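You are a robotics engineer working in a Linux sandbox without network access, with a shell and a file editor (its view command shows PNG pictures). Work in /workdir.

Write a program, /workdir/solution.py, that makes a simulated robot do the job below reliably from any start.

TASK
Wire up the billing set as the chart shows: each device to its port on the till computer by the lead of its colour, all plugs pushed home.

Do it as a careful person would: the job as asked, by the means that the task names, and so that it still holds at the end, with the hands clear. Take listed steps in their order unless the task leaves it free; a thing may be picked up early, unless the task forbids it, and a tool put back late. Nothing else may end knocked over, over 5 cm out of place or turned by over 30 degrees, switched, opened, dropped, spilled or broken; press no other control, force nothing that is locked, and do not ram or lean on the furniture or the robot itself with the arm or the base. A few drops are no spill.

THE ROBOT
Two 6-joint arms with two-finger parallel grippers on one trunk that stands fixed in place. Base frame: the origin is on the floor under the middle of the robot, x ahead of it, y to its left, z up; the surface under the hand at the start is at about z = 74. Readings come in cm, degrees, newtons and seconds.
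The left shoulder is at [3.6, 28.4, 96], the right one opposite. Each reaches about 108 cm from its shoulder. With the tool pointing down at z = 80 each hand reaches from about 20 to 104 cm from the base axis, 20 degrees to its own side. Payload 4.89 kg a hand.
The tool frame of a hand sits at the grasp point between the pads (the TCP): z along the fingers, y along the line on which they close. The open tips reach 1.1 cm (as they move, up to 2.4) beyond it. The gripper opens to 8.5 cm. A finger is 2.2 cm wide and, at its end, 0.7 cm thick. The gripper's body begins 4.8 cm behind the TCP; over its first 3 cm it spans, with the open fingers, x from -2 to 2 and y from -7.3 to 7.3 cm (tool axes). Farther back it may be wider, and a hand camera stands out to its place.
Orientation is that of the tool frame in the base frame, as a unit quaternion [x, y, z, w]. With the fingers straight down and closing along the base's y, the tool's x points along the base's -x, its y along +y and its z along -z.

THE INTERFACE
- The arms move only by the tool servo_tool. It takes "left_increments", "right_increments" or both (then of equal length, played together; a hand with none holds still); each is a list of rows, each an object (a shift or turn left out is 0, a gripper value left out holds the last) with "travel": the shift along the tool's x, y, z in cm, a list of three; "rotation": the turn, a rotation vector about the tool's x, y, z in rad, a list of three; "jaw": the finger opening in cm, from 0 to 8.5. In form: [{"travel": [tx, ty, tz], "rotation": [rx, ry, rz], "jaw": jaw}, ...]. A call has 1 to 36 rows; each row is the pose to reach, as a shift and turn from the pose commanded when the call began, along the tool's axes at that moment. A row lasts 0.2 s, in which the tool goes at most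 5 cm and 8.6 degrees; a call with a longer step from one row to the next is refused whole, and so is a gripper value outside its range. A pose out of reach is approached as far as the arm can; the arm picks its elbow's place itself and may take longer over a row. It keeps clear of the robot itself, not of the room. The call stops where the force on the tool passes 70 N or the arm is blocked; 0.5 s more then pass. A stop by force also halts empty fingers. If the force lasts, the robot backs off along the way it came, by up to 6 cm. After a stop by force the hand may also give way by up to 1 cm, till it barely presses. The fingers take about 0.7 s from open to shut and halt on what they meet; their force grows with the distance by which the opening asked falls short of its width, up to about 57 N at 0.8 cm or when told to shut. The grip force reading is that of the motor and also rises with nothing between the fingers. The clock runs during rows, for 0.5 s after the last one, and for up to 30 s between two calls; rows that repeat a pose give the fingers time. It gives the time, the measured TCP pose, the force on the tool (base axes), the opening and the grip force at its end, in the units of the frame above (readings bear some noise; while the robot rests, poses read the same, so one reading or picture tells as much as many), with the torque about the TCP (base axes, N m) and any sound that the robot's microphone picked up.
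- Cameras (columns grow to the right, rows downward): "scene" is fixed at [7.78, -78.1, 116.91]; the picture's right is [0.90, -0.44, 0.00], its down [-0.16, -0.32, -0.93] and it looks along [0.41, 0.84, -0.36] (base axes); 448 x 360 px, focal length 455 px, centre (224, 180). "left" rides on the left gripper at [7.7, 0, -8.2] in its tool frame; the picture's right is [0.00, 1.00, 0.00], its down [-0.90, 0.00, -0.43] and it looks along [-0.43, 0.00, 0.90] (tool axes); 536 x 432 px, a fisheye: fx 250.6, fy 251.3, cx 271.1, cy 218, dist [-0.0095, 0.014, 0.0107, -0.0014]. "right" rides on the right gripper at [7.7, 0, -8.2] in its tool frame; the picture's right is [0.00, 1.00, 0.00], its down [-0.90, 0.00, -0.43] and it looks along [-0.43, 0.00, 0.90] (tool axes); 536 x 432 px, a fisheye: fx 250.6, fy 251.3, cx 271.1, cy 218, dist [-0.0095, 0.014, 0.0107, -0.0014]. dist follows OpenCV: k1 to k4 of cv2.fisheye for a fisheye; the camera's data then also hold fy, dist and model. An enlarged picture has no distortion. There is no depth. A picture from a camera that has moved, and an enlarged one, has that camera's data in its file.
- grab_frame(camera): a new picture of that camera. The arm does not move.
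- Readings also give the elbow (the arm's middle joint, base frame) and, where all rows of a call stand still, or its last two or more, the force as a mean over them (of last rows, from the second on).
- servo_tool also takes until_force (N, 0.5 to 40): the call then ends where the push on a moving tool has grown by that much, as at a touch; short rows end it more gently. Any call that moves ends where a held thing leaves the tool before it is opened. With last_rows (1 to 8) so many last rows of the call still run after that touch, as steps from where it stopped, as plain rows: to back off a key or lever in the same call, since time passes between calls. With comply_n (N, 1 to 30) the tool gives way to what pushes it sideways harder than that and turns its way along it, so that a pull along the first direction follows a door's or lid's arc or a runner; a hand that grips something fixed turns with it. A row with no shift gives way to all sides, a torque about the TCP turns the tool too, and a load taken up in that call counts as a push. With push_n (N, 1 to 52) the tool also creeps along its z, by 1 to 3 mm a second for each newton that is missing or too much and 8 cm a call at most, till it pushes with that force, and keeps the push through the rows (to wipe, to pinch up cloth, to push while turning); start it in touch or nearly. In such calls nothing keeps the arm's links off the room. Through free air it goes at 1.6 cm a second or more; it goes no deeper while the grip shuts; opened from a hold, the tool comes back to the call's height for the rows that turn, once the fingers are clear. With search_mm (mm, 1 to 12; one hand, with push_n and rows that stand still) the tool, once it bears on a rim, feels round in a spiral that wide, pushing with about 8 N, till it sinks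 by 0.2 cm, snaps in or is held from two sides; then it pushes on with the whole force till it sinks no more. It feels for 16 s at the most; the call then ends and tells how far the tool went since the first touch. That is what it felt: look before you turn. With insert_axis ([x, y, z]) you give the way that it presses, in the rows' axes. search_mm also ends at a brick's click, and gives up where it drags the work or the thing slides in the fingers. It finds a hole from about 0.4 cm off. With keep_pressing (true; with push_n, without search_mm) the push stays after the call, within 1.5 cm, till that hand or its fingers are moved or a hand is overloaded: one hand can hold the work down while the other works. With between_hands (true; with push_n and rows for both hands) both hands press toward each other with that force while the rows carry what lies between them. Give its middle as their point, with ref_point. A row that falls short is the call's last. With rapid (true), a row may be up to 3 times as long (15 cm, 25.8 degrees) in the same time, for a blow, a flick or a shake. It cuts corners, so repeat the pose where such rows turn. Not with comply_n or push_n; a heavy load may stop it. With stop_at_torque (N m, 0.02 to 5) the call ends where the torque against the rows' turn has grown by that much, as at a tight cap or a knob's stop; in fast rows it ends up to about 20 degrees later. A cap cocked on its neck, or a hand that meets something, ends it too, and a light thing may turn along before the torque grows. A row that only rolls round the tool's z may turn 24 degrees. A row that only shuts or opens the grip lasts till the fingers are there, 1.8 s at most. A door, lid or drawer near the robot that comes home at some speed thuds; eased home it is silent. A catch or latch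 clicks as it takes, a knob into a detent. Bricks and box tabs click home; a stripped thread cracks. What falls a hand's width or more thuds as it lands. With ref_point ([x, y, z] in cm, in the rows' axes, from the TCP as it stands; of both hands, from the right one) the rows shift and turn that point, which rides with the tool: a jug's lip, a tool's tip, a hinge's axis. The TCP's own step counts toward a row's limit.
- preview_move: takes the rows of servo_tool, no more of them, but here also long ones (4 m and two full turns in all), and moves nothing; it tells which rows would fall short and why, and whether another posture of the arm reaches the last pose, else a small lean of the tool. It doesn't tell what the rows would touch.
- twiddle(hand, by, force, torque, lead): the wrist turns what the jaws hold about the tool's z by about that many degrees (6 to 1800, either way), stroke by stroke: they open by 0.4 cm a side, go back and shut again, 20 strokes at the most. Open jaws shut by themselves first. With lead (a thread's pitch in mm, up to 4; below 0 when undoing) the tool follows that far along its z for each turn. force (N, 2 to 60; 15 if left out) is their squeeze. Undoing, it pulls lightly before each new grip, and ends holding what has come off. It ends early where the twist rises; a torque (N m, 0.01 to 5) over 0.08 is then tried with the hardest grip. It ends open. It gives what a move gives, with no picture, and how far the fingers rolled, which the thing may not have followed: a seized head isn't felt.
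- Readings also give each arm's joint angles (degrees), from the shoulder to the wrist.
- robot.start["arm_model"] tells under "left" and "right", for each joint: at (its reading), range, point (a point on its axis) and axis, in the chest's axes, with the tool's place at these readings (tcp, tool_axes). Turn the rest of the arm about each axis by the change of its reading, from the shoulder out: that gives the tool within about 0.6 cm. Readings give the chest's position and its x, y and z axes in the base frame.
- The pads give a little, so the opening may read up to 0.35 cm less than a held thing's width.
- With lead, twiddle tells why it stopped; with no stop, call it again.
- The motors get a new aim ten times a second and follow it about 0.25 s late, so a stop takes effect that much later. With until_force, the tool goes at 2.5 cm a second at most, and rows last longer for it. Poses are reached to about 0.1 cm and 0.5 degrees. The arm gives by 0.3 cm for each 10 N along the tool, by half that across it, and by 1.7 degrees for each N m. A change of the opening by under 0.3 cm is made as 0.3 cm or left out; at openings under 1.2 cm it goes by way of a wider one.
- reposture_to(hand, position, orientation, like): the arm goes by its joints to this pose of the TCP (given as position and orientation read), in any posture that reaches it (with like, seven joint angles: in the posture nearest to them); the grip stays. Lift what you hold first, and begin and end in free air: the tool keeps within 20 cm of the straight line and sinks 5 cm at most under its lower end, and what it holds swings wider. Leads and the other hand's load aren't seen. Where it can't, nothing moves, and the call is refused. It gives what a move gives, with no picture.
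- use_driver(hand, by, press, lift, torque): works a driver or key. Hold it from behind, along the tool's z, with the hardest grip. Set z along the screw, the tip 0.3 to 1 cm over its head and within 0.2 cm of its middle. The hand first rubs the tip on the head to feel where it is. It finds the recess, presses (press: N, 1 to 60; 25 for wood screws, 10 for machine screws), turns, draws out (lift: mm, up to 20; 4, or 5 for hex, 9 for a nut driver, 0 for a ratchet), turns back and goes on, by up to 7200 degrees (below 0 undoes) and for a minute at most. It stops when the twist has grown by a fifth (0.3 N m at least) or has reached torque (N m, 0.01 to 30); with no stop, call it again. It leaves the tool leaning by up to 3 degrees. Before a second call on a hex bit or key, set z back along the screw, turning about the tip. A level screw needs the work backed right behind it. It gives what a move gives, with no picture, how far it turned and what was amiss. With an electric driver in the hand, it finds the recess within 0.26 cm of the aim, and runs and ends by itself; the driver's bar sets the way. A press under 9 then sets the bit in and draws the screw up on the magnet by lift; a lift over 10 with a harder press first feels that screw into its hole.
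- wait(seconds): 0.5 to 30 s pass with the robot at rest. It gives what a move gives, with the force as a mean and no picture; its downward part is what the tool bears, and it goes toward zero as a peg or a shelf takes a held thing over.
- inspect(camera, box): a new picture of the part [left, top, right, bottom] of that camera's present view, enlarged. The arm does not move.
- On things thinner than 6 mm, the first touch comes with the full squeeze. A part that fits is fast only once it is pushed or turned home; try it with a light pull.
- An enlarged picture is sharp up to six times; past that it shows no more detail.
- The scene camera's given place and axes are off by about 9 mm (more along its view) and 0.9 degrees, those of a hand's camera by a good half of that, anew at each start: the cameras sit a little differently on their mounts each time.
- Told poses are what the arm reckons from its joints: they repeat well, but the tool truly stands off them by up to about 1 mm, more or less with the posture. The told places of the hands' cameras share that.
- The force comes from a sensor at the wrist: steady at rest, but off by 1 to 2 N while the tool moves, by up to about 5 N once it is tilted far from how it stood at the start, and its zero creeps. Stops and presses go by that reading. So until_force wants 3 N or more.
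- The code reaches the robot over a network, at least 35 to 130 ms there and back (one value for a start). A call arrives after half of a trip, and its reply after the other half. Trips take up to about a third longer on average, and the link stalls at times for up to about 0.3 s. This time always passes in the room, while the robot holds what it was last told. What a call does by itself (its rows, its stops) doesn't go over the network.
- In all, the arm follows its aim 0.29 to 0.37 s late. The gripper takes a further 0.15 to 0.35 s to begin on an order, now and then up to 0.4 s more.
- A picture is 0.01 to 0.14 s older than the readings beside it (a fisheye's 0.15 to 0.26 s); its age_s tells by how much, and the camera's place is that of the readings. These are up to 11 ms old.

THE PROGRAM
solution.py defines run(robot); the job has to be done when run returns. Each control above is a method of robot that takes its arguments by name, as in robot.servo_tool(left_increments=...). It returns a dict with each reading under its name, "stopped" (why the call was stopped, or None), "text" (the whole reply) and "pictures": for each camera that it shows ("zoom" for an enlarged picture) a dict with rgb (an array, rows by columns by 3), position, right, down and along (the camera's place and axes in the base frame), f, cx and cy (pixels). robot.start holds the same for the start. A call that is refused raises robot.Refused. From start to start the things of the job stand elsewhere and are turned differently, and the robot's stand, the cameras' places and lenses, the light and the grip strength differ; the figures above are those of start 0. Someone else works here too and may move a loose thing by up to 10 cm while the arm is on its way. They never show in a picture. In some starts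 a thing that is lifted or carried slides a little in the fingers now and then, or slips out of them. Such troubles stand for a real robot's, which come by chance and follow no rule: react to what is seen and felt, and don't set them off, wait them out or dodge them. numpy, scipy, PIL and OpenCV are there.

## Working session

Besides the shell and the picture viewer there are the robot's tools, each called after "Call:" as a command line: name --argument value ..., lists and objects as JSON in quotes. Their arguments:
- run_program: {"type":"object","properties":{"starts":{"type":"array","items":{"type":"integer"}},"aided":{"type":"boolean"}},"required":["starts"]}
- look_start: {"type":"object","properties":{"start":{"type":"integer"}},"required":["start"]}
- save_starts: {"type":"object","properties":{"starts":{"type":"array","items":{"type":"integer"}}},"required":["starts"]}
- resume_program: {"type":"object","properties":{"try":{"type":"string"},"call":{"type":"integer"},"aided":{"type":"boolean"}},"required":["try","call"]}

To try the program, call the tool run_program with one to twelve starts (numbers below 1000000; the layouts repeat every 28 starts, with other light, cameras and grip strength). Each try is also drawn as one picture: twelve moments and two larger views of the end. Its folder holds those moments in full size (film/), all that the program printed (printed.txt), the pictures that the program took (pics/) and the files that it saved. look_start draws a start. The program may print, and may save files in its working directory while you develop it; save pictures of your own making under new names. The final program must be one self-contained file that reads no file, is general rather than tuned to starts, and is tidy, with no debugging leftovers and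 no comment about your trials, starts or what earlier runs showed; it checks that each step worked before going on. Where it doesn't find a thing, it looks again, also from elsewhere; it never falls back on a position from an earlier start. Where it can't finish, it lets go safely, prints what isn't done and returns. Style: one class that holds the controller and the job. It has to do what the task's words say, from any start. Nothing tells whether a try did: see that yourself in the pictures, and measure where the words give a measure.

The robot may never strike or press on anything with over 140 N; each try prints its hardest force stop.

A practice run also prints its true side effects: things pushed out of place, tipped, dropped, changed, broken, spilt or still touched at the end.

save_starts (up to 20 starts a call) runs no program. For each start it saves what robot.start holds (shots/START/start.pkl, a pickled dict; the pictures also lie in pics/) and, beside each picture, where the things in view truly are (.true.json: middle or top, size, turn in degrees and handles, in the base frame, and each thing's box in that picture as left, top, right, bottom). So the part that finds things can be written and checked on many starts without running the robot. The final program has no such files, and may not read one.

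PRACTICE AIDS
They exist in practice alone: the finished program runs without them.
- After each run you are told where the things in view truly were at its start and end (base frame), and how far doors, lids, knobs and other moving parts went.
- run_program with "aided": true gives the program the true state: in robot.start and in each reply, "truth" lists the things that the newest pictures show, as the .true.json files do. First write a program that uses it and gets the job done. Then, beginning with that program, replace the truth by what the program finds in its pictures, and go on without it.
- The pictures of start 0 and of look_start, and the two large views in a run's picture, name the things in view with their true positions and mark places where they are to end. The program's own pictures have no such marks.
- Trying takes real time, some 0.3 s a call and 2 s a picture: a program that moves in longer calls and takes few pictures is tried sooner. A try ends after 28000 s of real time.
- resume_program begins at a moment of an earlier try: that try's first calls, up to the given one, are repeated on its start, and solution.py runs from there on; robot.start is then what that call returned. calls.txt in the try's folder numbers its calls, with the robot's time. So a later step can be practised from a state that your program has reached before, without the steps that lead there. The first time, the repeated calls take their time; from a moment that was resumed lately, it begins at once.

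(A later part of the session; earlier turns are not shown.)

```bash
cd /workdir && sed -n 1,340p src/d_job.py
```

```text
    # ----- the leads on the table -----

    def look_down(self, spots):
        """Views of the table from above, from {hand: (ahead, left)} of the middle of the counter."""
        self.convey({hand: (located(self.counter, 95, (ahead - 7.5, left, 0)), tool_axes(0, 0))
                     for hand, (ahead, left) in spots.items()}, jaws=dict.fromkeys(spots, 8.5), step=4, hold=2)
        return [self.look(hand, located(self.counter, TABLE_Z, (ahead - 11, left, 0)), 35)
                for hand, (ahead, left) in spots.items()]

    def survey(self, shift):
        """Look down on the counter with both cameras."""
        self.read_table(self.look_down({hand: (shift[0], shift[1] + SIDE[hand] * 17 - 3) for hand in HANDS}))

    def read_table(self, views):
        """Work out from a left and a right view where each lead lies, and which others lie on it."""
        self.grid = grid = table_grid(self.counter[:2] - (31, 38), self.counter[:2] + (8, 34.5))
        eyes = [view["eye"] for view in views]
        left, right = (lead_masks(view, grid) for view in views)
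        on_left = grid[..., 1] > np.mean(eyes, axis=0)[1]
        masks = {colour: np.where(on_left, left[colour], right[colour]) for colour in COLOURS}
        self.note_plugs(masks, eyes)
        self.courses, self.covers = {}, dict.fromkeys(COLOURS, ())
        for colour, plugs in self.plugs.items():
            seated = [self.seat_of(colour, end) for end in ENDS if (colour, end) in self.filled]
            while len(plugs + seated) < 2:
                bulk = cv2.blur(masks[colour], (15, 15))
                start = (plugs + seated + [grid.reshape(-1, 3)[bulk.argmax()]])[0]
                guess = guess_plug(masks, grid, colour, start)
                self.note("guess", colour, guess)
                if guess is None:
                    break
                plugs.append(guess)
            plugs.sort(key=lambda place: -place[1])
            if len(plugs + seated) == 2:
                self.courses[colour] = trace_cable(masks, grid, colour, *plugs, *seated)
                self.covers[colour] = covered_by(masks, grid, colour, self.courses[colour])

    def note_plugs(self, masks, eyes):
        """Note the loose plugs that these masks of the leads show."""
        self.masks = masks
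        for colour in COLOURS:
            self.others[colour] = other_leads(masks, colour)
            self.plugs[colour] = [
                place for place in find_plugs(masks[colour], self.grid, colour, eyes)
                if clearance(located(place, LYING_Z, [[0, 0, 0]]), self.blocks()) > 0][:len(self.open_ends(colour))]

    def look_for(self, colour, hand, expected):
        """Where the loose plug lies of the lead that the other hand holds.

        If it doesn't show, the place where it was expected is given, and noted as one to avoid.
        """
        side = SIDE[hand]
        left = side * max(side * expected[1], side * self.aim[OTHER[hand]][0][1] + HANDS_APART)
        view, = self.look_down({hand: (0, left - self.counter[1])})
        masks, seen = lead_masks(view, self.grid), abs(self.grid[..., 1] - left) < 18
        self.note_plugs({other: np.where(seen, masks[other], self.masks[other] * (other != colour))
                         for other in COLOURS}, [view["eye"]])
        self.note("look for", colour, hand, self.plugs[colour], expected)
        if not self.plugs[colour]:
            self.missed.append(expected)
        return (self.plugs[colour] + [expected])[0]

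    def loop(self, colour):
        """The course of a lead between its sockets, as it lies or as it is going to."""
        if colour in self.courses and not self.open_ends(colour):
            return self.courses[colour]
        return loop_between([self.socket(colour, end) for end in ENDS])

    def wired(self):
        return [colour for colour in COLOURS if colour in self.places and not self.open_ends(colour)]

    def loops_over(self, colour):
        """The wired leads that lie on this one."""
        return [other for other in self.covers[colour] if other in self.wired()]

    def near_loop(self, place, loops, margin=0.0):
        """Whether the fingers might catch one of these leads' loops at a place."""
        axis = located(place, 0, patch_points((-0.3, 0.6, 1.5), [0]))
        return any(distance_to(self.loop(other), axis) < 1.6 + margin for other in loops)

    def on_counter(self, place):
        return -25 < place[0] - self.counter[0] < 0 and -30 < place[1] - self.counter[1] < 31

    # ----- planning -----

    def room(self, hand, place, width, side=0):
        """How much the housings and the arm's own base leave to spare for taking something at a place."""
        place, width = gripped(place, width, side)
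        position, axes = grasp_pose(place, 0.35, UPRIGHT if side else TILT)
        wrist = (position - 27 * axes[:, 2])[:2] - ARM_BASE[hand]
        if np.linalg.norm(wrist) > 85 or abs(wrap(place[2]) - bearing(wrist)) > 160 or abs(wrap(place[2])) > 175:
            return -5.0
        return min((np.linalg.norm(wrist) - 28.5) / 2,
                   clearance(position + gripper_points(width + GAPE) @ axes.T, self.blocks()) - 0.4)

    def snag(self, colour, place, width, side=0, margin=0.0):
        """How much the other leads hinder a grasp at a place, and whether one has failed there."""
        plugs = [(plug, plug_block(other)) for other, places in self.plugs.items() for plug in places
                 if other != colour or np.linalg.norm((plug - place)[:2]) > 1.5]
        crowd = crowding(self.others[colour], self.grid, place, width + margin)
        buried = overlaid(self.others[colour], self.grid, place, width + margin)
        missed = any(np.linalg.norm((place - other)[:2]) < 1.5 + margin for other in self.missed)
        barred = (clearance(finger_points(*gripped(place, width, side)), plugs) < 0.05 + margin
                  or (width == CABLE and crowd > 0.1))
        return TOO_AWKWARD * (barred + buried + missed + self.near_loop(place, self.wired(), margin)) + min(crowd, 1.5)

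    def hindrance(self, colour, hand, plug, margin=0.0):
        """How much hinders a hand in taking a plug, with this much room to spare."""
        lack = margin - self.room(hand, plug, PLUG[colour][0])
        return (self.snag(colour, plug, PLUG[colour][0], 0, margin) + (lack > 0) * (TOO_AWKWARD + min(lack, 4))
                + max(-SIDE[hand] * plug[1], 0) / 15)

    def prospect(self, colour, hand, plug):
        """The hindrance at a place that a plug has yet to be drawn to, and may miss a little."""
        return 0.85 * self.hindrance(colour, hand, plug) + 0.15 * self.hindrance(colour, hand, plug, 1.2)

    def snarl(self, colour, plugs, loops):
        """How badly a lead with these loose plugs would be caught, once wired, on the loops over it.

        It can be drawn out from under them, unless a plug lies within one.
        """
        if len(plugs) == 2 and not any(depth_in(self.loop(other), plug) > 0 for other in loops for plug in plugs):
            return 0.0
        sockets = [self.socket(colour, end)[1] for end in ENDS]
        ends = [plug[1] for plug in plugs] + [self.socket(colour, end)[1] for end in ENDS if (colour, end) in self.filled]
        strands = [self.socket(other, end)[1] for other in loops for end in ENDS]
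        detour = 2 * (np.ptp(sockets + [y for y in strands if min(ends) - 2 < y < max(ends) + 2]) - np.ptp(sockets))
        return len(loops) + detour / 10 + TOO_AWKWARD * (np.ptp(sockets) + detour > TAUT)

    def haul_plan(self, colour, hand, holds, here):
        """Where a hand that has taken one of the plugs {hand: place} had best go from here, for the other to be free.

        Gives the cost, the hand's place and height (None if it is to stay), and where the other plug lies then.
        """
        other, loops = OTHER[hand], self.loops_over(colour)
        plug = holds[other]
        lifts_loop = self.near_loop(holds[hand], loops, 10)
        best = (np.inf, None, None, plug)
        if SIDE[hand] * (here[1] - plug[1]) > HANDS_APART:
            best = (self.hindrance(colour, other, plug) + self.snarl(colour, [holds[hand], plug], loops), None, None, plug)
        for depth, out, height in itertools.product(range(8, 27, 3), range(16, 38, 3), (5, 12, 17, 21, 24, 27, 30)):
            spot = located(self.counter, 0, (-depth, SIDE[hand] * out, 0))
            far = drawn_along(drawn_along(plug, here, spot, TAUT), spot, spot, np.sqrt(TAUT ** 2 - height ** 2))
            spot[2] = bearing(spot - far)
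            cost = (0.5 + np.linalg.norm((spot - here)[:2]) / 15 + np.linalg.norm((far - plug)[:2]) / 6
                    + height / (6 if lifts_loop else 40))
            if cost < best[0] and SIDE[hand] * (spot[1] - far[1]) > HANDS_APART + 1 and self.room(hand, spot, 2) > 0.5:
                cost += self.prospect(colour, other, far) + self.snarl(colour, [holds[hand], far], loops)
                best = min(best, (cost, spot, height, far), key=lambda plan: plan[0])
        return best

    def grasps(self, colour):
        """How awkward it is to get a lead's loose plugs in hand, which hand takes which, and which hands begin."""
        plugs, options = self.plugs[colour], []
        snarl = self.snarl(colour, plugs, self.loops_over(colour))
        if plugs[0][1] - plugs[-1][1] > HANDS_APART:
            holds = dict(zip(HANDS, plugs))
            options.append((sum(self.hindrance(colour, *hold) for hold in holds.items()) + snarl, holds, HANDS))
        for hand, order in itertools.product(HANDS, itertools.permutations(plugs)):
            holds, cost = dict(zip((hand, OTHER[hand]), order)), self.hindrance(colour, hand, order[0])
            if len(plugs) == 1:
                cost += snarl + 2 * (self.end_for(colour, hand) == "device" and hand != DEVICE_HAND[colour])
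            elif cost < min([option[0] for option in options] + [TOO_AWKWARD]):
                cost += 1 + min(self.haul_plan(colour, hand, holds, order[0])[0], TOO_AWKWARD)
            else:
                cost += TOO_AWKWARD
            options.append((cost, holds, (hand,)))
        return min(options, key=lambda option: option[0])

    def end_for(self, colour, hand):
        """The end of a lead that this hand is to plug in."""
        return self.open_ends(colour)[0 if hand == DEVICE_HAND[colour] else -1]

    def order_cost(self, order, cramped):
        """How awkward it is to wire the leads in this order, as each one's loop falls on the later ones.

        A lead should come early if it lies on others, far back or cramped, and at once if it is half wired.
        """
        cost = 0.0
        for k, colour in enumerate(order):
            plugs = self.plugs[colour]
            points = self.courses[colour][::20] if colour in self.courses else plugs
            loops = self.loops_over(colour) + [
                other for other in order[:k] if max(depth_in(self.loop(other), point) for point in points) > 0]
            depth = self.counter[0] - np.mean(plugs, axis=0)[0]
            cost += (min(self.snarl(colour, plugs, loops) / 2, 4) + len(loops) * (0.5 + 2.5 * cramped[colour])
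                     + 2 * sum(self.near_loop(plug, order[:k], 0.8) for plug in plugs)
                     + 8 * len(set(self.covers[colour]) & set(order[k:]))
                     + k * (10 * (len(self.open_ends(colour)) == 1) - 0.15 * depth))
        return cost

    def next_lead(self):
        """The lead to begin with in the best order; the reader's has to wait for the printer to move."""
        ready = [colour for colour in COLOURS if self.plugs[colour] and colour in self.places]
        waiting = self.printer_excess() > 0.8
        cramped = {colour: any(max(self.room(hand, plug, PLUG[colour][0]) for hand in HANDS) < 0
                               for plug in self.plugs[colour]) for colour in ready}
        orders = [order for order in itertools.permutations(ready) if order
                  and not (waiting and "red" in order and (order[0] == "red" or "blue" in order[order.index("red"):]))]
        best = min(orders, key=lambda order: 3 * self.setbacks[order[0]] + self.order_cost(order, cramped), default=[None])
        self.note("order", "".join(str(c)[0] for c in best), {c[0]: "".join(o[0] for o in v) for c, v in self.covers.items() if v})  # dev
        return best[0]

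    def tug_holds(self, colour):
        """How a hand could take a lead: the effort, the hand, the place, width and side, and how far along it is."""
        course = self.courses[colour]
        arc = arc_lengths(course)
        holds = [(plug, PLUG[colour][0], side, length)
                 for plug, length in zip(self.plugs[colour], (0, arc[-1])) for side in (0, 1, -1)]
        for k in np.searchsorted(arc, np.arange(6, arc[-1] - 7, 2.5)):
            yaw = bearing(course[k - 6] - course[k + 6])
            holds += [(np.array([*course[k, :2], wrap(yaw + turn)]), CABLE, 0, arc[k]) for turn in (0, 180)]
        for (place, width, side, length), hand in itertools.product(holds, HANDS):
            effort = (self.snag(colour, place, width, side) + 2 * (width == CABLE) + 2.5 * abs(side)
                      + abs(wrap(place[2] - 90 * side)) / 60 + max(-SIDE[hand] * place[1], 0) / 5)
            if effort < TOO_AWKWARD and self.room(hand, place, width, side) > 0:
                yield effort, hand, place, width, side, length

    def awkwardness(self, colour, plugs, rate):
        """How awkwardly a lead lies with these loose plugs; one free plug is enough to haul the other by."""
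        best, *rest = sorted(min(rate(colour, hand, plug) for hand in HANDS) for plug in plugs)
        return best + sum(rest) / 4 + self.snarl(colour, plugs, self.loops_over(colour)) / len(plugs)

    def tug_result(self, colour, place, target, length):
        """How awkward a lead is left, and how much disorder is made, by drawing it from a place to a target.

        The place lies this far along the lead.
        """
        course, plugs = self.courses[colour], self.plugs[colour]
        whole, path = arc_lengths(course)[-1], np.linspace(place, target, 20)[3:]
        ends = [drawn_along(end, place, target, part)
                for end, part in zip([*plugs, course[-1]], (length, whole - length))]
        slack = max(whole - np.linalg.norm((ends[0] - ends[1])[:2]), 0)
        taut = len(plugs) == 1 and (ends.pop() != course[-1]).any()
        moved = [end for end, plug in zip(ends, plugs) if (end != plug).any()]
        if (taut or not all(map(self.on_counter, moved))
                or any(distance_to(self.loop(other), path) < 1.8 for other in self.wired())):
            return np.inf, np.inf
        crossed = sum(distance_to(self.courses[other], path) < 0.8 for other in self.courses if other != colour)
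        return self.awkwardness(colour, ends, self.prospect), crossed + slack * (len(plugs) - 1) / 5

    def tug_plans(self, colour):
        """Ways to draw a lead a short way to where its plugs are freer, the best first.

        Each is its cost, the hand, the place, width and side of what that takes, and the place to draw it to.
        """
        plans, wanted = [], self.awkwardness(colour, self.plugs[colour], self.hindrance) - 3
        for effort, hand, place, width, side, length in sorted(self.tug_holds(colour), key=lambda hold: hold[0]):
            least = min([plan[0] + 2 for plan in plans], default=np.inf)
            for distance, way in itertools.product((3, 5, 7, 10, 14, 19), range(0, 360, 20)):
                target, cost = place + distance * heading(way), effort + distance / 3
                if width != CABLE:
                    target[2] = bearing(target - self.courses[colour][0 if length else -1])
                if cost < least and self.on_counter(target) and self.room(hand, target, width, side) > 0.3:
                    result, trouble = self.tug_result(colour, place, target, length)
                    if result < wanted and cost + result + trouble < least:
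                        least = cost + result + trouble
                        plans.append((least, hand, place, width, side, target))
        return sorted(plans, key=lambda plan: plan[0])

    # ----- taking and leaving -----

    def take(self, colour, holds, width, side=0):
        """Close the hands on a lead at {hand: place}, on its plugs or, if that thin, its cable."""
        cable = width == CABLE
        tilt = UPRIGHT if cable or side else TILT
        goals, openings = {}, {}
        for hand, place in holds.items():
            spot, span = gripped(place, width, side)
            goals[hand], openings[hand] = raised(grasp_pose(spot, 0, tilt), 11), span + GAPE
        failed = [hand for hand, pose in goals.items() if not self.reaches(hand, pose, raised(pose, -11))]
        if failed: self.note("NO REACH", failed, holds)  # dev
        idle = {hand: self.parked(hand) for hand in HANDS if hand not in holds and hand not in self.grips}
        if failed or not self.move({**goals, **idle}, openings, hold=2):
            self.missed += [holds[hand] for hand in failed or holds]
            return False
        places = {}
        for hand, place in holds.items():
            places[hand], crowd = self.look_closely(hand, colour, place, width, side)
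            if places[hand] is None:
                self.note("NOT SEEN CLOSE", hand, colour, place)
                self.missed.append(place)
                return False
            height = 0.08 if cable else 0.45 if side else 0.6 if crowd > 0.1 else 0.33
            goals[hand] = grasp_pose(gripped(places[hand], width, side)[0], height, tilt)
        self.move({hand: raised(pose, 2) for hand, pose in goals.items()}, hold=0)
        if not self.move(goals, step=0.5, until_force=10):
            failed = [max(goals, key=lambda hand: self.force(hand)[2])]
        if all(self.pose(hand)[0][2] < pose[0][2] + 0.25 for hand, pose in goals.items()):
            self.shut(goals)
            expected, tolerance = (3.45, 0.85) if side else (width, 0.25 if cable else 0.14)
            failed = [hand for hand in goals if abs(self.width(hand) - expected) > tolerance]
        if failed or max(self.pose(hand)[0][2] for hand in goals) > 76.9: self.note("grasp", colour, failed, {hand: (self.width(hand), self.pose(hand)[0][2]) for hand in goals})  # dev
        if failed:
            self.missed += [places[hand] for hand in failed]
            self.release(openings)
        elif not cable and not side:
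            for hand, place in places.items():
                self.note_grip(hand, colour, place, TABLE_Z + PLUG[colour][1] / 2)
        return not failed

    def look_closely(self, hand, colour, place, width, side):
        """The exact place of the plug or cable under a hand, or None, and how crowded it is there."""
        view = self.look(hand, located(place, LYING_Z, [0, 0, 0]), 19)
        grid = table_grid(place[:2] - 6, place[:2] + 6)
        masks = lead_masks(view, grid)
        found = (find_cable(masks[colour], grid, place) if width == CABLE else
                 [align_front(masks[colour], grid, seen, colour, view["eye"])
                  for seen in find_plugs(masks[colour], grid, colour, [view["eye"]])])
        others = other_leads(masks, colour)
        for seen in found:
            if (np.linalg.norm((seen - place)[:2]) < 1.8 and abs(wrap(seen[2] - place[2])) < 25
                    and self.room(hand, seen, width, side) > -0.3 and not overlaid(others, grid, seen, width)):
                return seen, crowding(others, grid, seen, width)
        return None, 0.0

    def shut(self, hands):
        self.move({hand: self.aim[hand] for hand in hands}, dict.fromkeys(hands, 0.0), hold=3, touching=True)

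    def note_grip(self, hand, colour, place, z):
        """Remember where in the hand a plug sits that lay level, and how far off the camera reads that."""
        position, axes = self.pose(hand)
        middle = located(place, z, [0, 0, 0])
        self.grips[hand] = grip = np.r_[(middle - position) @ hand_axes(axes) * (1, 0, 1), 0]
        self.misreadings[hand].append(fit_grip(self.look(hand, middle, 18), grip, colour) - grip)
        self.note("ref", hand, colour, self.misreadings[hand][-1][2:])

    def follow_grip(self, hand, view, colour, tolerance):
        """Note how a view shows the plug in a hand, if its tip has slid by more than this."""
        expected = self.grips[hand] * (1, 0, 1, 1) + np.median(self.misreadings[hand], axis=0)
        seen = fit_grip(view, expected, colour)
        _, _, rise, pitch = seen - expected
        slid = abs(rise + (BODY / 2 + PLUG[colour][2]) * np.radians(pitch)) > tolerance or abs(pitch) > 40 * tolerance
        if slid:
            self.grips[hand] = self.grips[hand] + seen - expected
        self.grips[hand][1] = 0.7 * held_aside(view, seen, colour)
        self.note("SLID" if slid else "grip", hand, colour, (seen - expected)[2:], self.grips[hand][1])  # dev

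    def release(self, openings):
```

```bash
cd /workdir && sed -n 341,660p src/d_job.py; cat src/z_dev.py; cat ed.py mk.sh lg.sh
```

```text
        """Open the hands by so much and lift them off."""
        for hand in openings:
            self.grips.pop(hand, None)
        self.move({hand: self.aim[hand] for hand in openings}, openings, hold=2, touching=True)
        self.move({hand: raised(self.aim[hand], 2) for hand in openings}, step=1, hold=0)
        self.convey({hand: (self.at_height(hand, 90)[0] - hand_axes(self.aim[hand][1])[:, 0], self.aim[hand][1])
                     for hand in openings})

    def tug(self, colour):
        """Draw a lead across the table to where its plugs can be taken; tells whether that was tried."""
        for cost, hand, place, width, side, target in self.tug_plans(colour) if colour in self.courses else []:
            (start, span), (end, _) = gripped(place, width, side), gripped(target, width, side)
            if self.reaches(hand, grasp_pose(start, 0), grasp_pose(end, 0)):
                break
        else:
            return False
        self.note("tug", colour, cost, hand, place, width, side, target)
        if self.take(colour, {hand: place}, width, side):
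            position, axes = self.aim[hand]
            self.move({hand: (position + 1.8 * UP, axes)}, step=1, hold=0)
            turned = level_axes(end[2] - start[2]) @ axes
            self.move({hand: (position + np.r_[(end - start)[:2], 1.8], turned)}, step=0.5, hold=0, until_force=5)
            self.move({hand: self.at_height(hand, position[2] + 0.2)}, step=0.5, until_force=6)
            self.release({hand: span + GAPE})
        return True

    def haul(self, hand, spot, height):
        """Draw a lead along by the plug in a hand, to a spot and up to a height there; then give it slack."""
        self.convey({OTHER[hand]: self.parked(OTHER[hand])}, step=4)
        pose = grasp_pose(spot, 0)
        for lift in (5, height):
            if not self.convey({hand: raised(pose, lift)}, until_force=5):
                break
        self.convey({hand: self.at_height(hand, max(self.aim[hand][0][2] - 10, pose[0][2] + 4))})

    def fetch(self, colour, holds):
        """With one of a lead's plugs {hand: place} in hand, haul the other free and take it; tells whether it did."""
        hand, = self.grips
        other = OTHER[hand]
        self.convey({hand: self.at_height(hand, max(self.aim[hand][0][2], LOW_Z)), other: self.at_height(other, 95)})
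        for _ in range(6):
            holds[other] = self.look_for(colour, other, holds[other])
            if hand not in self.grips:
                break
            cost, spot, height, holds[other] = self.haul_plan(colour, hand, holds, self.aim[hand][0])
            self.note("haul", colour, hand, cost, spot, height, holds[other])
            if spot is not None:
                self.haul(hand, spot, height)
            elif cost >= TOO_AWKWARD:
                break
            elif self.take(colour, {other: holds[other]}, PLUG[colour][0]):
                return True
        return False

    def pick_up(self, colour, holds, first):
        """Take a lead's loose plugs {hand: place}, with these hands first, and lift it.

        A plug that slips out is fetched again. If the second plug can't be had, the first is laid
        down; only after several such setbacks is it kept, to be plugged in by itself.
        """
        if self.take(colour, {hand: holds[hand] for hand in first}, PLUG[colour][0]):
            for _ in range(3):
                complete = len(self.grips) in (0, len(holds)) or self.fetch(colour, holds)
                if not complete and self.grips and self.setbacks[colour] < 2:
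                    self.lay_down(colour, *self.grips)
                if self.grips:
                    self.lift_out(colour, list(holds.values()))
                if not complete or len(self.grips) in (0, len(holds)):
                    break

    def lay_down(self, colour, hand):
        """Put the plug that a hand holds on a free spot of the table nearby."""
        here, width = self.aim[hand][0], PLUG[colour][0]
        yaw = bearing(hand_axes(self.aim[hand][1])[:, 0])
        spots = [np.array([here[0] + x, here[1] + y, yaw]) for x in range(-12, 5) for y in range(-10, 11)]
        spots = [spot for spot in spots if self.on_counter(spot) and self.room(hand, spot, width) > 3]
        self.note("LAY DOWN", colour, hand, self.grips[hand])
        if spots:
            spot = min(spots, key=lambda spot: np.linalg.norm((spot - here)[:2]) + 4 * self.snag(colour, spot, width, 0, 1))
            self.convey({hand: raised(grasp_pose(spot, 0), 4)}, until_force=8)
        self.move({hand: self.at_height(hand, TABLE_Z + FINGERTIP + 0.4)}, step=0.5, until_force=4)
        self.release({hand: width + GAPE})

    def lift_out(self, colour, plugs):
        """Lift the lead that was taken at these places, and draw it out from under the loops of those wired."""
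        loops = [other for other in self.loops_over(colour)
                 if distance_to(self.loop(other), np.linspace(plugs[0], plugs[-1], 40)) < 1.5]
        self.note("lift", colour, self.covers[colour], self.snarl(colour, plugs, loops))
        poses = {hand: self.at_height(hand, max(self.aim[hand][0][2], LOW_Z)) for hand in self.grips}
        self.convey(poses)
        if len(self.grips) == 2 and loops and not self.snarl(colour, plugs, loops):
            clear = min([self.loop(other)[:, 0].min() - 5 for other in loops] + [self.counter[0] - 20])
            clear = max(clear, 26, self.counter[0] - 27)
            x = {hand: min(self.aim[hand][0][0], clear) for hand in HANDS}
            half = np.sqrt(TAUT ** 2 - (x["left"] - x["right"]) ** 2) / 2
            across = bearing((x["left"] - x["right"], 2 * half))
            middle = np.clip(np.mean([self.aim[hand][0][1] for hand in HANDS]),
                             0.9 * (26 - x["right"]), 0.9 * (x["left"] - 26))
            drawn = {hand: (np.array([x[hand], middle + SIDE[hand] * half, LOW_Z]),
                            tool_axes(across + 90 * (SIDE[hand] - 1), TILT)) for hand in HANDS}
            if self.convey(drawn, until_force=5):
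                poses = drawn
        if self.grips:
            front = min(place[0] for place in self.places.values()) - 8
            self.convey({hand: (np.array([min(position[0], front), position[1], CARRYING_Z]), axes)
                         for hand, (position, axes) in poses.items() if hand in self.grips})

    # ----- plugging -----

    def present(self, colour, end, hand):
        """Bring a hand's plug over the place before a socket, and the other hand out of its way."""
        socket, other = self.socket(colour, end), OTHER[hand]
        aside = self.parked(other)
        if other in self.grips:
            apart = max(27, np.ptp([self.socket(colour, either)[1] for either in ENDS]))
            aside = np.array([self.counter[0] - 10, socket[1] + SIDE[other] * apart, CARRYING_Z]), tool_axes(0, TILT)
        self.convey({hand: raised(plugging_pose(socket, self.grips[hand], 7), 6.5), other: aside})

    def sight(self, colour, end, hand, gap, reach, tolerance=0.33):
        """Hold the plug's tip this far before its socket and see where both are; tells whether it did."""
        socket, gap = self.socket(colour, end), gap + PLUG[colour][2]
        if hand in self.grips:
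            self.move({hand: plugging_pose(socket, self.grips[hand], gap)}, step=0.5, hold=2, until_force=12)
        if hand not in self.grips or self.reading["stopped"]:
            return False
        view = self.look(hand, located(socket, SOCKET_Z, [-gap / 2 - 1.4, 0, 0]), 18)
        score, place = find_rim(view, socket, colour, reach)
        shade = label_shade(view, place)
        label = min(COLOURS, key=lambda other: np.linalg.norm(shade - self.shades[hand][other]))
        self.note("RIM" if score < 0.6 or label != colour else "rim", colour, end, score, label, (place - socket)[:2])  # dev
        if score < 0.3 or label != colour:
            return False
        self.set_socket(colour, end, place)
        self.follow_grip(hand, view, colour, tolerance)
        return True

    def approach(self, colour, end, hand):
        """Bring a plug right before its socket, looking for that anew if it has moved; tells whether it is there."""
        for _ in range(2):
            self.present(colour, end, hand)
            if self.sight(colour, end, hand, 3.5, 1.5) and self.sight(colour, end, hand, 1.3, 0.5):
                return True
            if hand not in self.grips or not self.find_again(hand, colour, end) or hand not in self.grips:
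                break
        return False

    def push(self, colour, end, hand, gap):
        """Push the plug in from this gap till it snaps home; if it bears on the rim, feel for the hole.

        A light device slides back to the rail behind it first; after a long way it is drawn out again.
        """
        socket = self.socket(colour, end)
        ahead = heading(socket[2])
        home, axes = plugging_pose(socket, self.grips[hand], 0)
        if not self.move({hand: (home - gap * ahead, axes)}, step=1, hold=2):
            return False
        home = home + self.aim[hand][0] - self.pose(hand)[0]
        rest, load, snapped, moved, slid = self.force(hand), 0.0, False, True, 0.0
        trace = []  # dev
        while moved and load < 39 and gap > -12 and not snapped and hand in self.grips:
            gap -= 0.45 if load < 6 else 0.25
            moved = self.move({hand: (home - gap * ahead, axes)}, step=0.25, touching=True)
            load, snapped = (rest - self.force(hand)) @ ahead, self.heard_snap()
            if load < 12:
                slid = max((self.pose(hand)[0] - home) @ ahead + 0.5, 0)
            trace.append(f"{(self.pose(hand)[0] - home) @ ahead:.1f}:{load:.0f}")  # dev
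        self.move({hand: self.pose(hand)}, touching=True)
        if not snapped and hand in self.grips:
            self.move({hand: self.aim[hand]}, touching=True, push_n=48, search_mm=5, insert_axis=(ahead @ axes).tolist())
            snapped = self.heard_snap()
            self.aim[hand] = self.pose(hand)
            trace.append(f"SEARCH {(self.pose(hand)[0] - home) @ level_axes(socket[2])} {self.reading.get('heard')} {self.reading['stopped']}")  # dev
        self.note("push" if snapped else "PUSH FAILED", colour, end, " ".join(trace))
        self.set_socket(colour, end, socket + slid * ahead)
        if snapped and slid > 3.5:
            self.draw_aside(colour, end, hand, (3 - slid) * ahead)
        return snapped

    def heard_snap(self):
        return "snap" in str(self.reading.get("heard"))

    def draw_aside(self, colour, end, hand, shift):
        """Slide a device over the table by the seated plug that a hand holds."""
        self.move({hand: (self.aim[hand][0] + shift, self.aim[hand][1])}, step=0.25, touching=True)
        self.set_socket(colour, end, self.socket(colour, end) + shift)

    def leave(self, colour, end, hand):
        """Let go of a seated plug; the printer is first drawn aside by it if the reader needs room."""
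        excess = self.printer_excess()
        if (colour, end) == ("blue", "device") and self.filled[colour, end] and excess > 0.3:
            self.draw_aside(colour, end, hand, min(excess, 2.5) * heading(self.places[colour][2] + 90))
        self.release({hand: PLUG[colour][0] + 0.8})


    def plug_in(self, colour, end, hand):
        """Put the plug that a hand holds into a socket; if that fails twice, the plug is laid down.

        One that neither snaps home nor comes free again is left in the socket, to be checked.
        """
        for _ in range(2 * self.approach(colour, end, hand)):
            _, _, up, pitch = self.grips[hand]
            if not (-3.0 < up < -1.3 and -22 < pitch < 16):
                break
            snapped = self.push(colour, end, hand, PLUG[colour][2] + 0.5)
            if not snapped:
                self.move({hand: (self.aim[hand][0] - 1.5 * heading(self.socket(colour, end)[2]), self.aim[hand][1])}, step=0.5)
            if snapped or not self.sight(colour, end, hand, 1.3, 1.2, 0.12):
                self.filled[colour, end] = snapped
                self.leave(colour, end, hand)
                return
        if hand in self.grips:
            self.lay_down(colour, hand)

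    def take_seated(self, colour, end, hand, gap):
        """Close a hand on a plug that sticks in its socket, this far from home."""
        place, width = self.seat_of(colour, end, gap), PLUG[colour][0]
        position, axes = grasp_pose(place, SOCKET_Z - TABLE_Z - 0.3)
        self.move({hand: (position + (-3, 0, 12), axes), OTHER[hand]: self.parked(OTHER[hand])}, {hand: width + GAPE})
        if self.move({hand: (position + (-0.4, 0, 2.5), axes)}, step=0.5, until_force=8):
            if self.move({hand: (position, axes)}, step=0.5, until_force=8):
                self.shut([hand])
        self.note("take seated", colour, end, gap, self.width(hand))
        if abs(self.width(hand) - width) > 0.2:
            self.release({hand: width + 0.8})
            return False
        self.note_grip(hand, colour, place, SOCKET_Z)
        return True

    def wire(self, colour):
        """One go at a lead: free it, or take its loose plugs and put them in."""
        awkward, holds, first = self.grasps(colour)
        self.note("plan", colour, awkward, first)
        if awkward >= TOO_AWKWARD and self.tug(colour):
            self.setbacks[colour] += 0.3
            return
        if all(self.room(hand, holds[hand], PLUG[colour][0]) > 0 for hand in first):
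            self.pick_up(colour, holds, first)
        for hand in (DEVICE_HAND[colour], OTHER[DEVICE_HAND[colour]]):
            if hand in self.grips:
                self.plug_in(colour, self.end_for(colour, hand), hand)
        if self.open_ends(colour):
            self.setbacks[colour] += 1

    def check(self, colour, end):
        """See whether a plug is home; one that isn't is pushed again or counted as loose."""
        hand, snapped, best = DEVICE_HAND[colour], self.filled[colour, end], (0.0, 0.0)
        for yaw in (0, 22, -22):
            socket = self.socket(colour, end)
            target = located(socket, LABEL_Z, [0, 0, 0])
            self.move({hand: viewpoint(target, 21, socket[2] + yaw, 16), OTHER[hand]: self.parked(OTHER[hand])},
                      {hand: 8.5}, hold=2)
            view = self.look(hand, target - (1, 0, 1), 12)
            contrast, place = find_labels(view, socket, (1.5, 1.5), {colour: 0}, self.shades[hand], turns=(0,))
            place, misfit = fit_labels(view, place, {colour: 0})
            place[2] = socket[2]
            score, gap = plug_gap(view, place, colour)
            rim = find_rim(view, place, colour, 0.3)[0]
            self.note("check" if contrast > 0.2 and misfit < 0.08 and score > 0.3 and gap < 0.3 and rim < 0.5 else "CHECK", colour, end, place - socket, contrast, misfit, rim, score, gap)
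            if contrast < 0.1 or misfit > 0.08:
                continue
            if rim > 0.85:
                del self.filled[colour, end]
                return False
            if score > 0.25 and gap < (0.4 if snapped else 0.1):
                self.filled[colour, end] = True
                return True
            self.set_socket(colour, end, place)
            best = max(best, (score, gap))
        if snapped and best[0] <= 0.25:
            return True
        del self.filled[colour, end]
        if self.take_seated(colour, end, hand, best[1]):
            self.push(colour, end, hand, best[1])
            self.filled[colour, end] = True
            self.leave(colour, end, hand)
        return False

    def work(self):
        """Wire one lead after another, till all plugs are seen to be home."""
        self.find_counter()
        for hand in HANDS:
            self.calibrate(hand)
        shifts = itertools.cycle(((3, 6), (-3, -6), (0, 0)))
        shift = (0, 0)
        for _ in range(30):
            self.find_set()
            complete = len(self.filled) == len(COLOURS) * len(ENDS)
            doubtful = sorted((key for key, sure in self.filled.items() if complete or not sure),
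                              key=lambda key: -self.socket(*key)[1])
            if all([self.check(*key) for key in doubtful]) and complete:
                return True
            if self.printer_excess() > 0.8 and self.filled.get(("blue", "device")):
                if self.take_seated("blue", "device", "left", 0):
                    self.leave("blue", "device", "left")
            self.survey(shift)
            colour = self.next_lead()
            if colour:
                self.wire(colour)
            if not colour or self.open_ends(colour):
                shift = next(shifts)
        return False

    def run(self):
        """Do the job, take the hands away, and tell what is left undone."""
        try:
            done = self.work()
        except (RuntimeError, self.robot.Refused) as error:
            done = False
            print(f"Stopped: {error}")
        for hand in list(self.grips):
            self.move({hand: self.at_height(hand, TABLE_Z + FINGERTIP + 0.4)}, step=0.5, until_force=4)
            self.release({hand: 3.0})
        self.move({hand: self.at_height(hand, 102) for hand in HANDS})
        self.move({hand: self.parked(hand) for hand in HANDS})
        for colour, end in itertools.product(COLOURS, ENDS):
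            if not self.filled.get((colour, end)):
                print(f"Not done: the {colour} lead is not home in the {DEVICE[colour] if end == 'device' else end}.")
        if not done and sum(self.filled.values()) == len(COLOURS) * len(ENDS):
            print("Not done: some plugs could not be seen to be home.")


import pickle, sys, time, traceback
np.set_printoptions(precision=2, suppress=True, linewidth=220)


class Tap:
    def __init__(s, robot):
        s.r, s.start, s.n, s.truth, s.Refused = robot, robot.start, 0, None, robot.Refused
    def __getattr__(s, name):
        def call(**kw):
            s.n += 1
            r = getattr(s.r, name)(**kw)
            if r.get('truth'): s.truth = r['truth']
            return r
        return call


def fmt(w):
    if isinstance(w, (float, np.floating)): return f'{w:.2f}'
    if isinstance(w, (list, tuple)): return '(' + ' '.join(map(fmt, w)) + ')'
    if isinstance(w, dict): return '{' + ' '.join(f'{k}:{fmt(v)}' for k, v in w.items()) + '}'
    return str(w)


class Dev(Wiring):
    def __init__(s, robot):
        s.log = open('log.txt', 'w'); s.views = []
        super().__init__(Tap(robot))
    def note(s, *words):
        s.log.write(f"[{s.robot.n} {s.reading['clock']:.0f}s] " + ' '.join(map(fmt, words)) + '\n'); s.log.flush()
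    def look(s, hand, target, half):
        v = super().look(hand, target, half)
        m = {k: x for k, x in v.items() if k != 'rgb'}
        L = sys._getframe(1).f_locals
        f = sys._getframe(1)
        while f.f_code.co_name.startswith('<') or f.f_code.co_name == 'look_down': f = f.f_back
        m.update(n=s.robot.n, tag=f.f_code.co_name, hand=hand, target=target, mount=s.mount[hand], truth=s.robot.truth,
                 places=dict(s.places), counter=s.counter, filled=dict(s.filled), missed=list(s.missed), grips=dict(s.grips), grip=s.grips.get(hand), end=L.get('end'), width=s.width(hand), shades=s.shades[hand], colour=L.get('colour'), shift=f.f_locals.get('shift'), setbacks=dict(s.setbacks))
        s.views.append(m); pickle.dump(s.views, open('views.pkl', 'wb'))
        return v
    def read_table(s, views):
        super().read_table(views)
        s.note("survey", {c[0]: [np.round(p, 0).astype(int) for p in v] for c, v in s.plugs.items() if v})
    def move(s, goals, *a, **k):
        held = set(s.grips)
        ok = super().move(goals, *a, **k)
        f = sys._getframe(1)
        while f.f_code.co_name in ('convey', 'shut'): f = f.f_back
        if held - set(s.grips): s.note('LOST', held - set(s.grips), f.f_code.co_name)
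        if not ok: s.note('SHORT', f.f_code.co_name, (s.reading['stopped'] or '')[11:75], {h: (g[0] - s.pose(h)[0], s.force(h)) for h, g in goals.items()})
        elif f.f_code.co_name not in ('push', 'draw_aside') and max(np.linalg.norm(s.force(h)) for h in HANDS) > 7: s.note('FORCE', f.f_code.co_name, [s.force(h) for h in HANDS])
        if 'heard' in s.reading and f.f_code.co_name != 'push': s.note('HEARD', f.f_code.co_name, s.reading['heard'])
        return ok


def run(robot):
    w = Dev(robot)
    try: w.run()
    except Exception: w.note('CRASH', traceback.format_exc())
    w.note('END', len(w.filled))
import re
def sub(path,old,new,count=1):
    path='src/'+path; s=open(path).read(); assert s.count(old)>=1,(path,old); open(path,'w').write(s.replace(old,new) if count==0 else s.replace(old,new,count))
def cut(path,name,new,indent='    '):
    path='src/'+path; s=open(path).read()
    m=re.search(rf'^{indent}def {name}\(.*?(?=^\n*{indent}(def |class |# -----)|\Z)',s,re.S|re.M); assert m,name
    open(path,'w').write(s[:m.start()]+new+s[m.end():])
#!/bin/bash
cat src/[a-z]_*.py $1 > solution.py; python3 -c "import solution"
#!/bin/bash
# lg.sh RUN [from to] : log without the routine lines
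grep -vE '\] (mount|check|rim|ref|grip|push |survey|seek [a-z]+ True.*None)' runs/$1/log.txt | sed -E 's/ +/ /g; s/\[ /[/g; s/ \]/]/g; s/\.00//g' | awk -v a=${2:-0} -v b=${3:-9999} '{n=substr($1,2)+0; if(n>=a&&n<=b)print}' | cut -c1-${W:-200}
```

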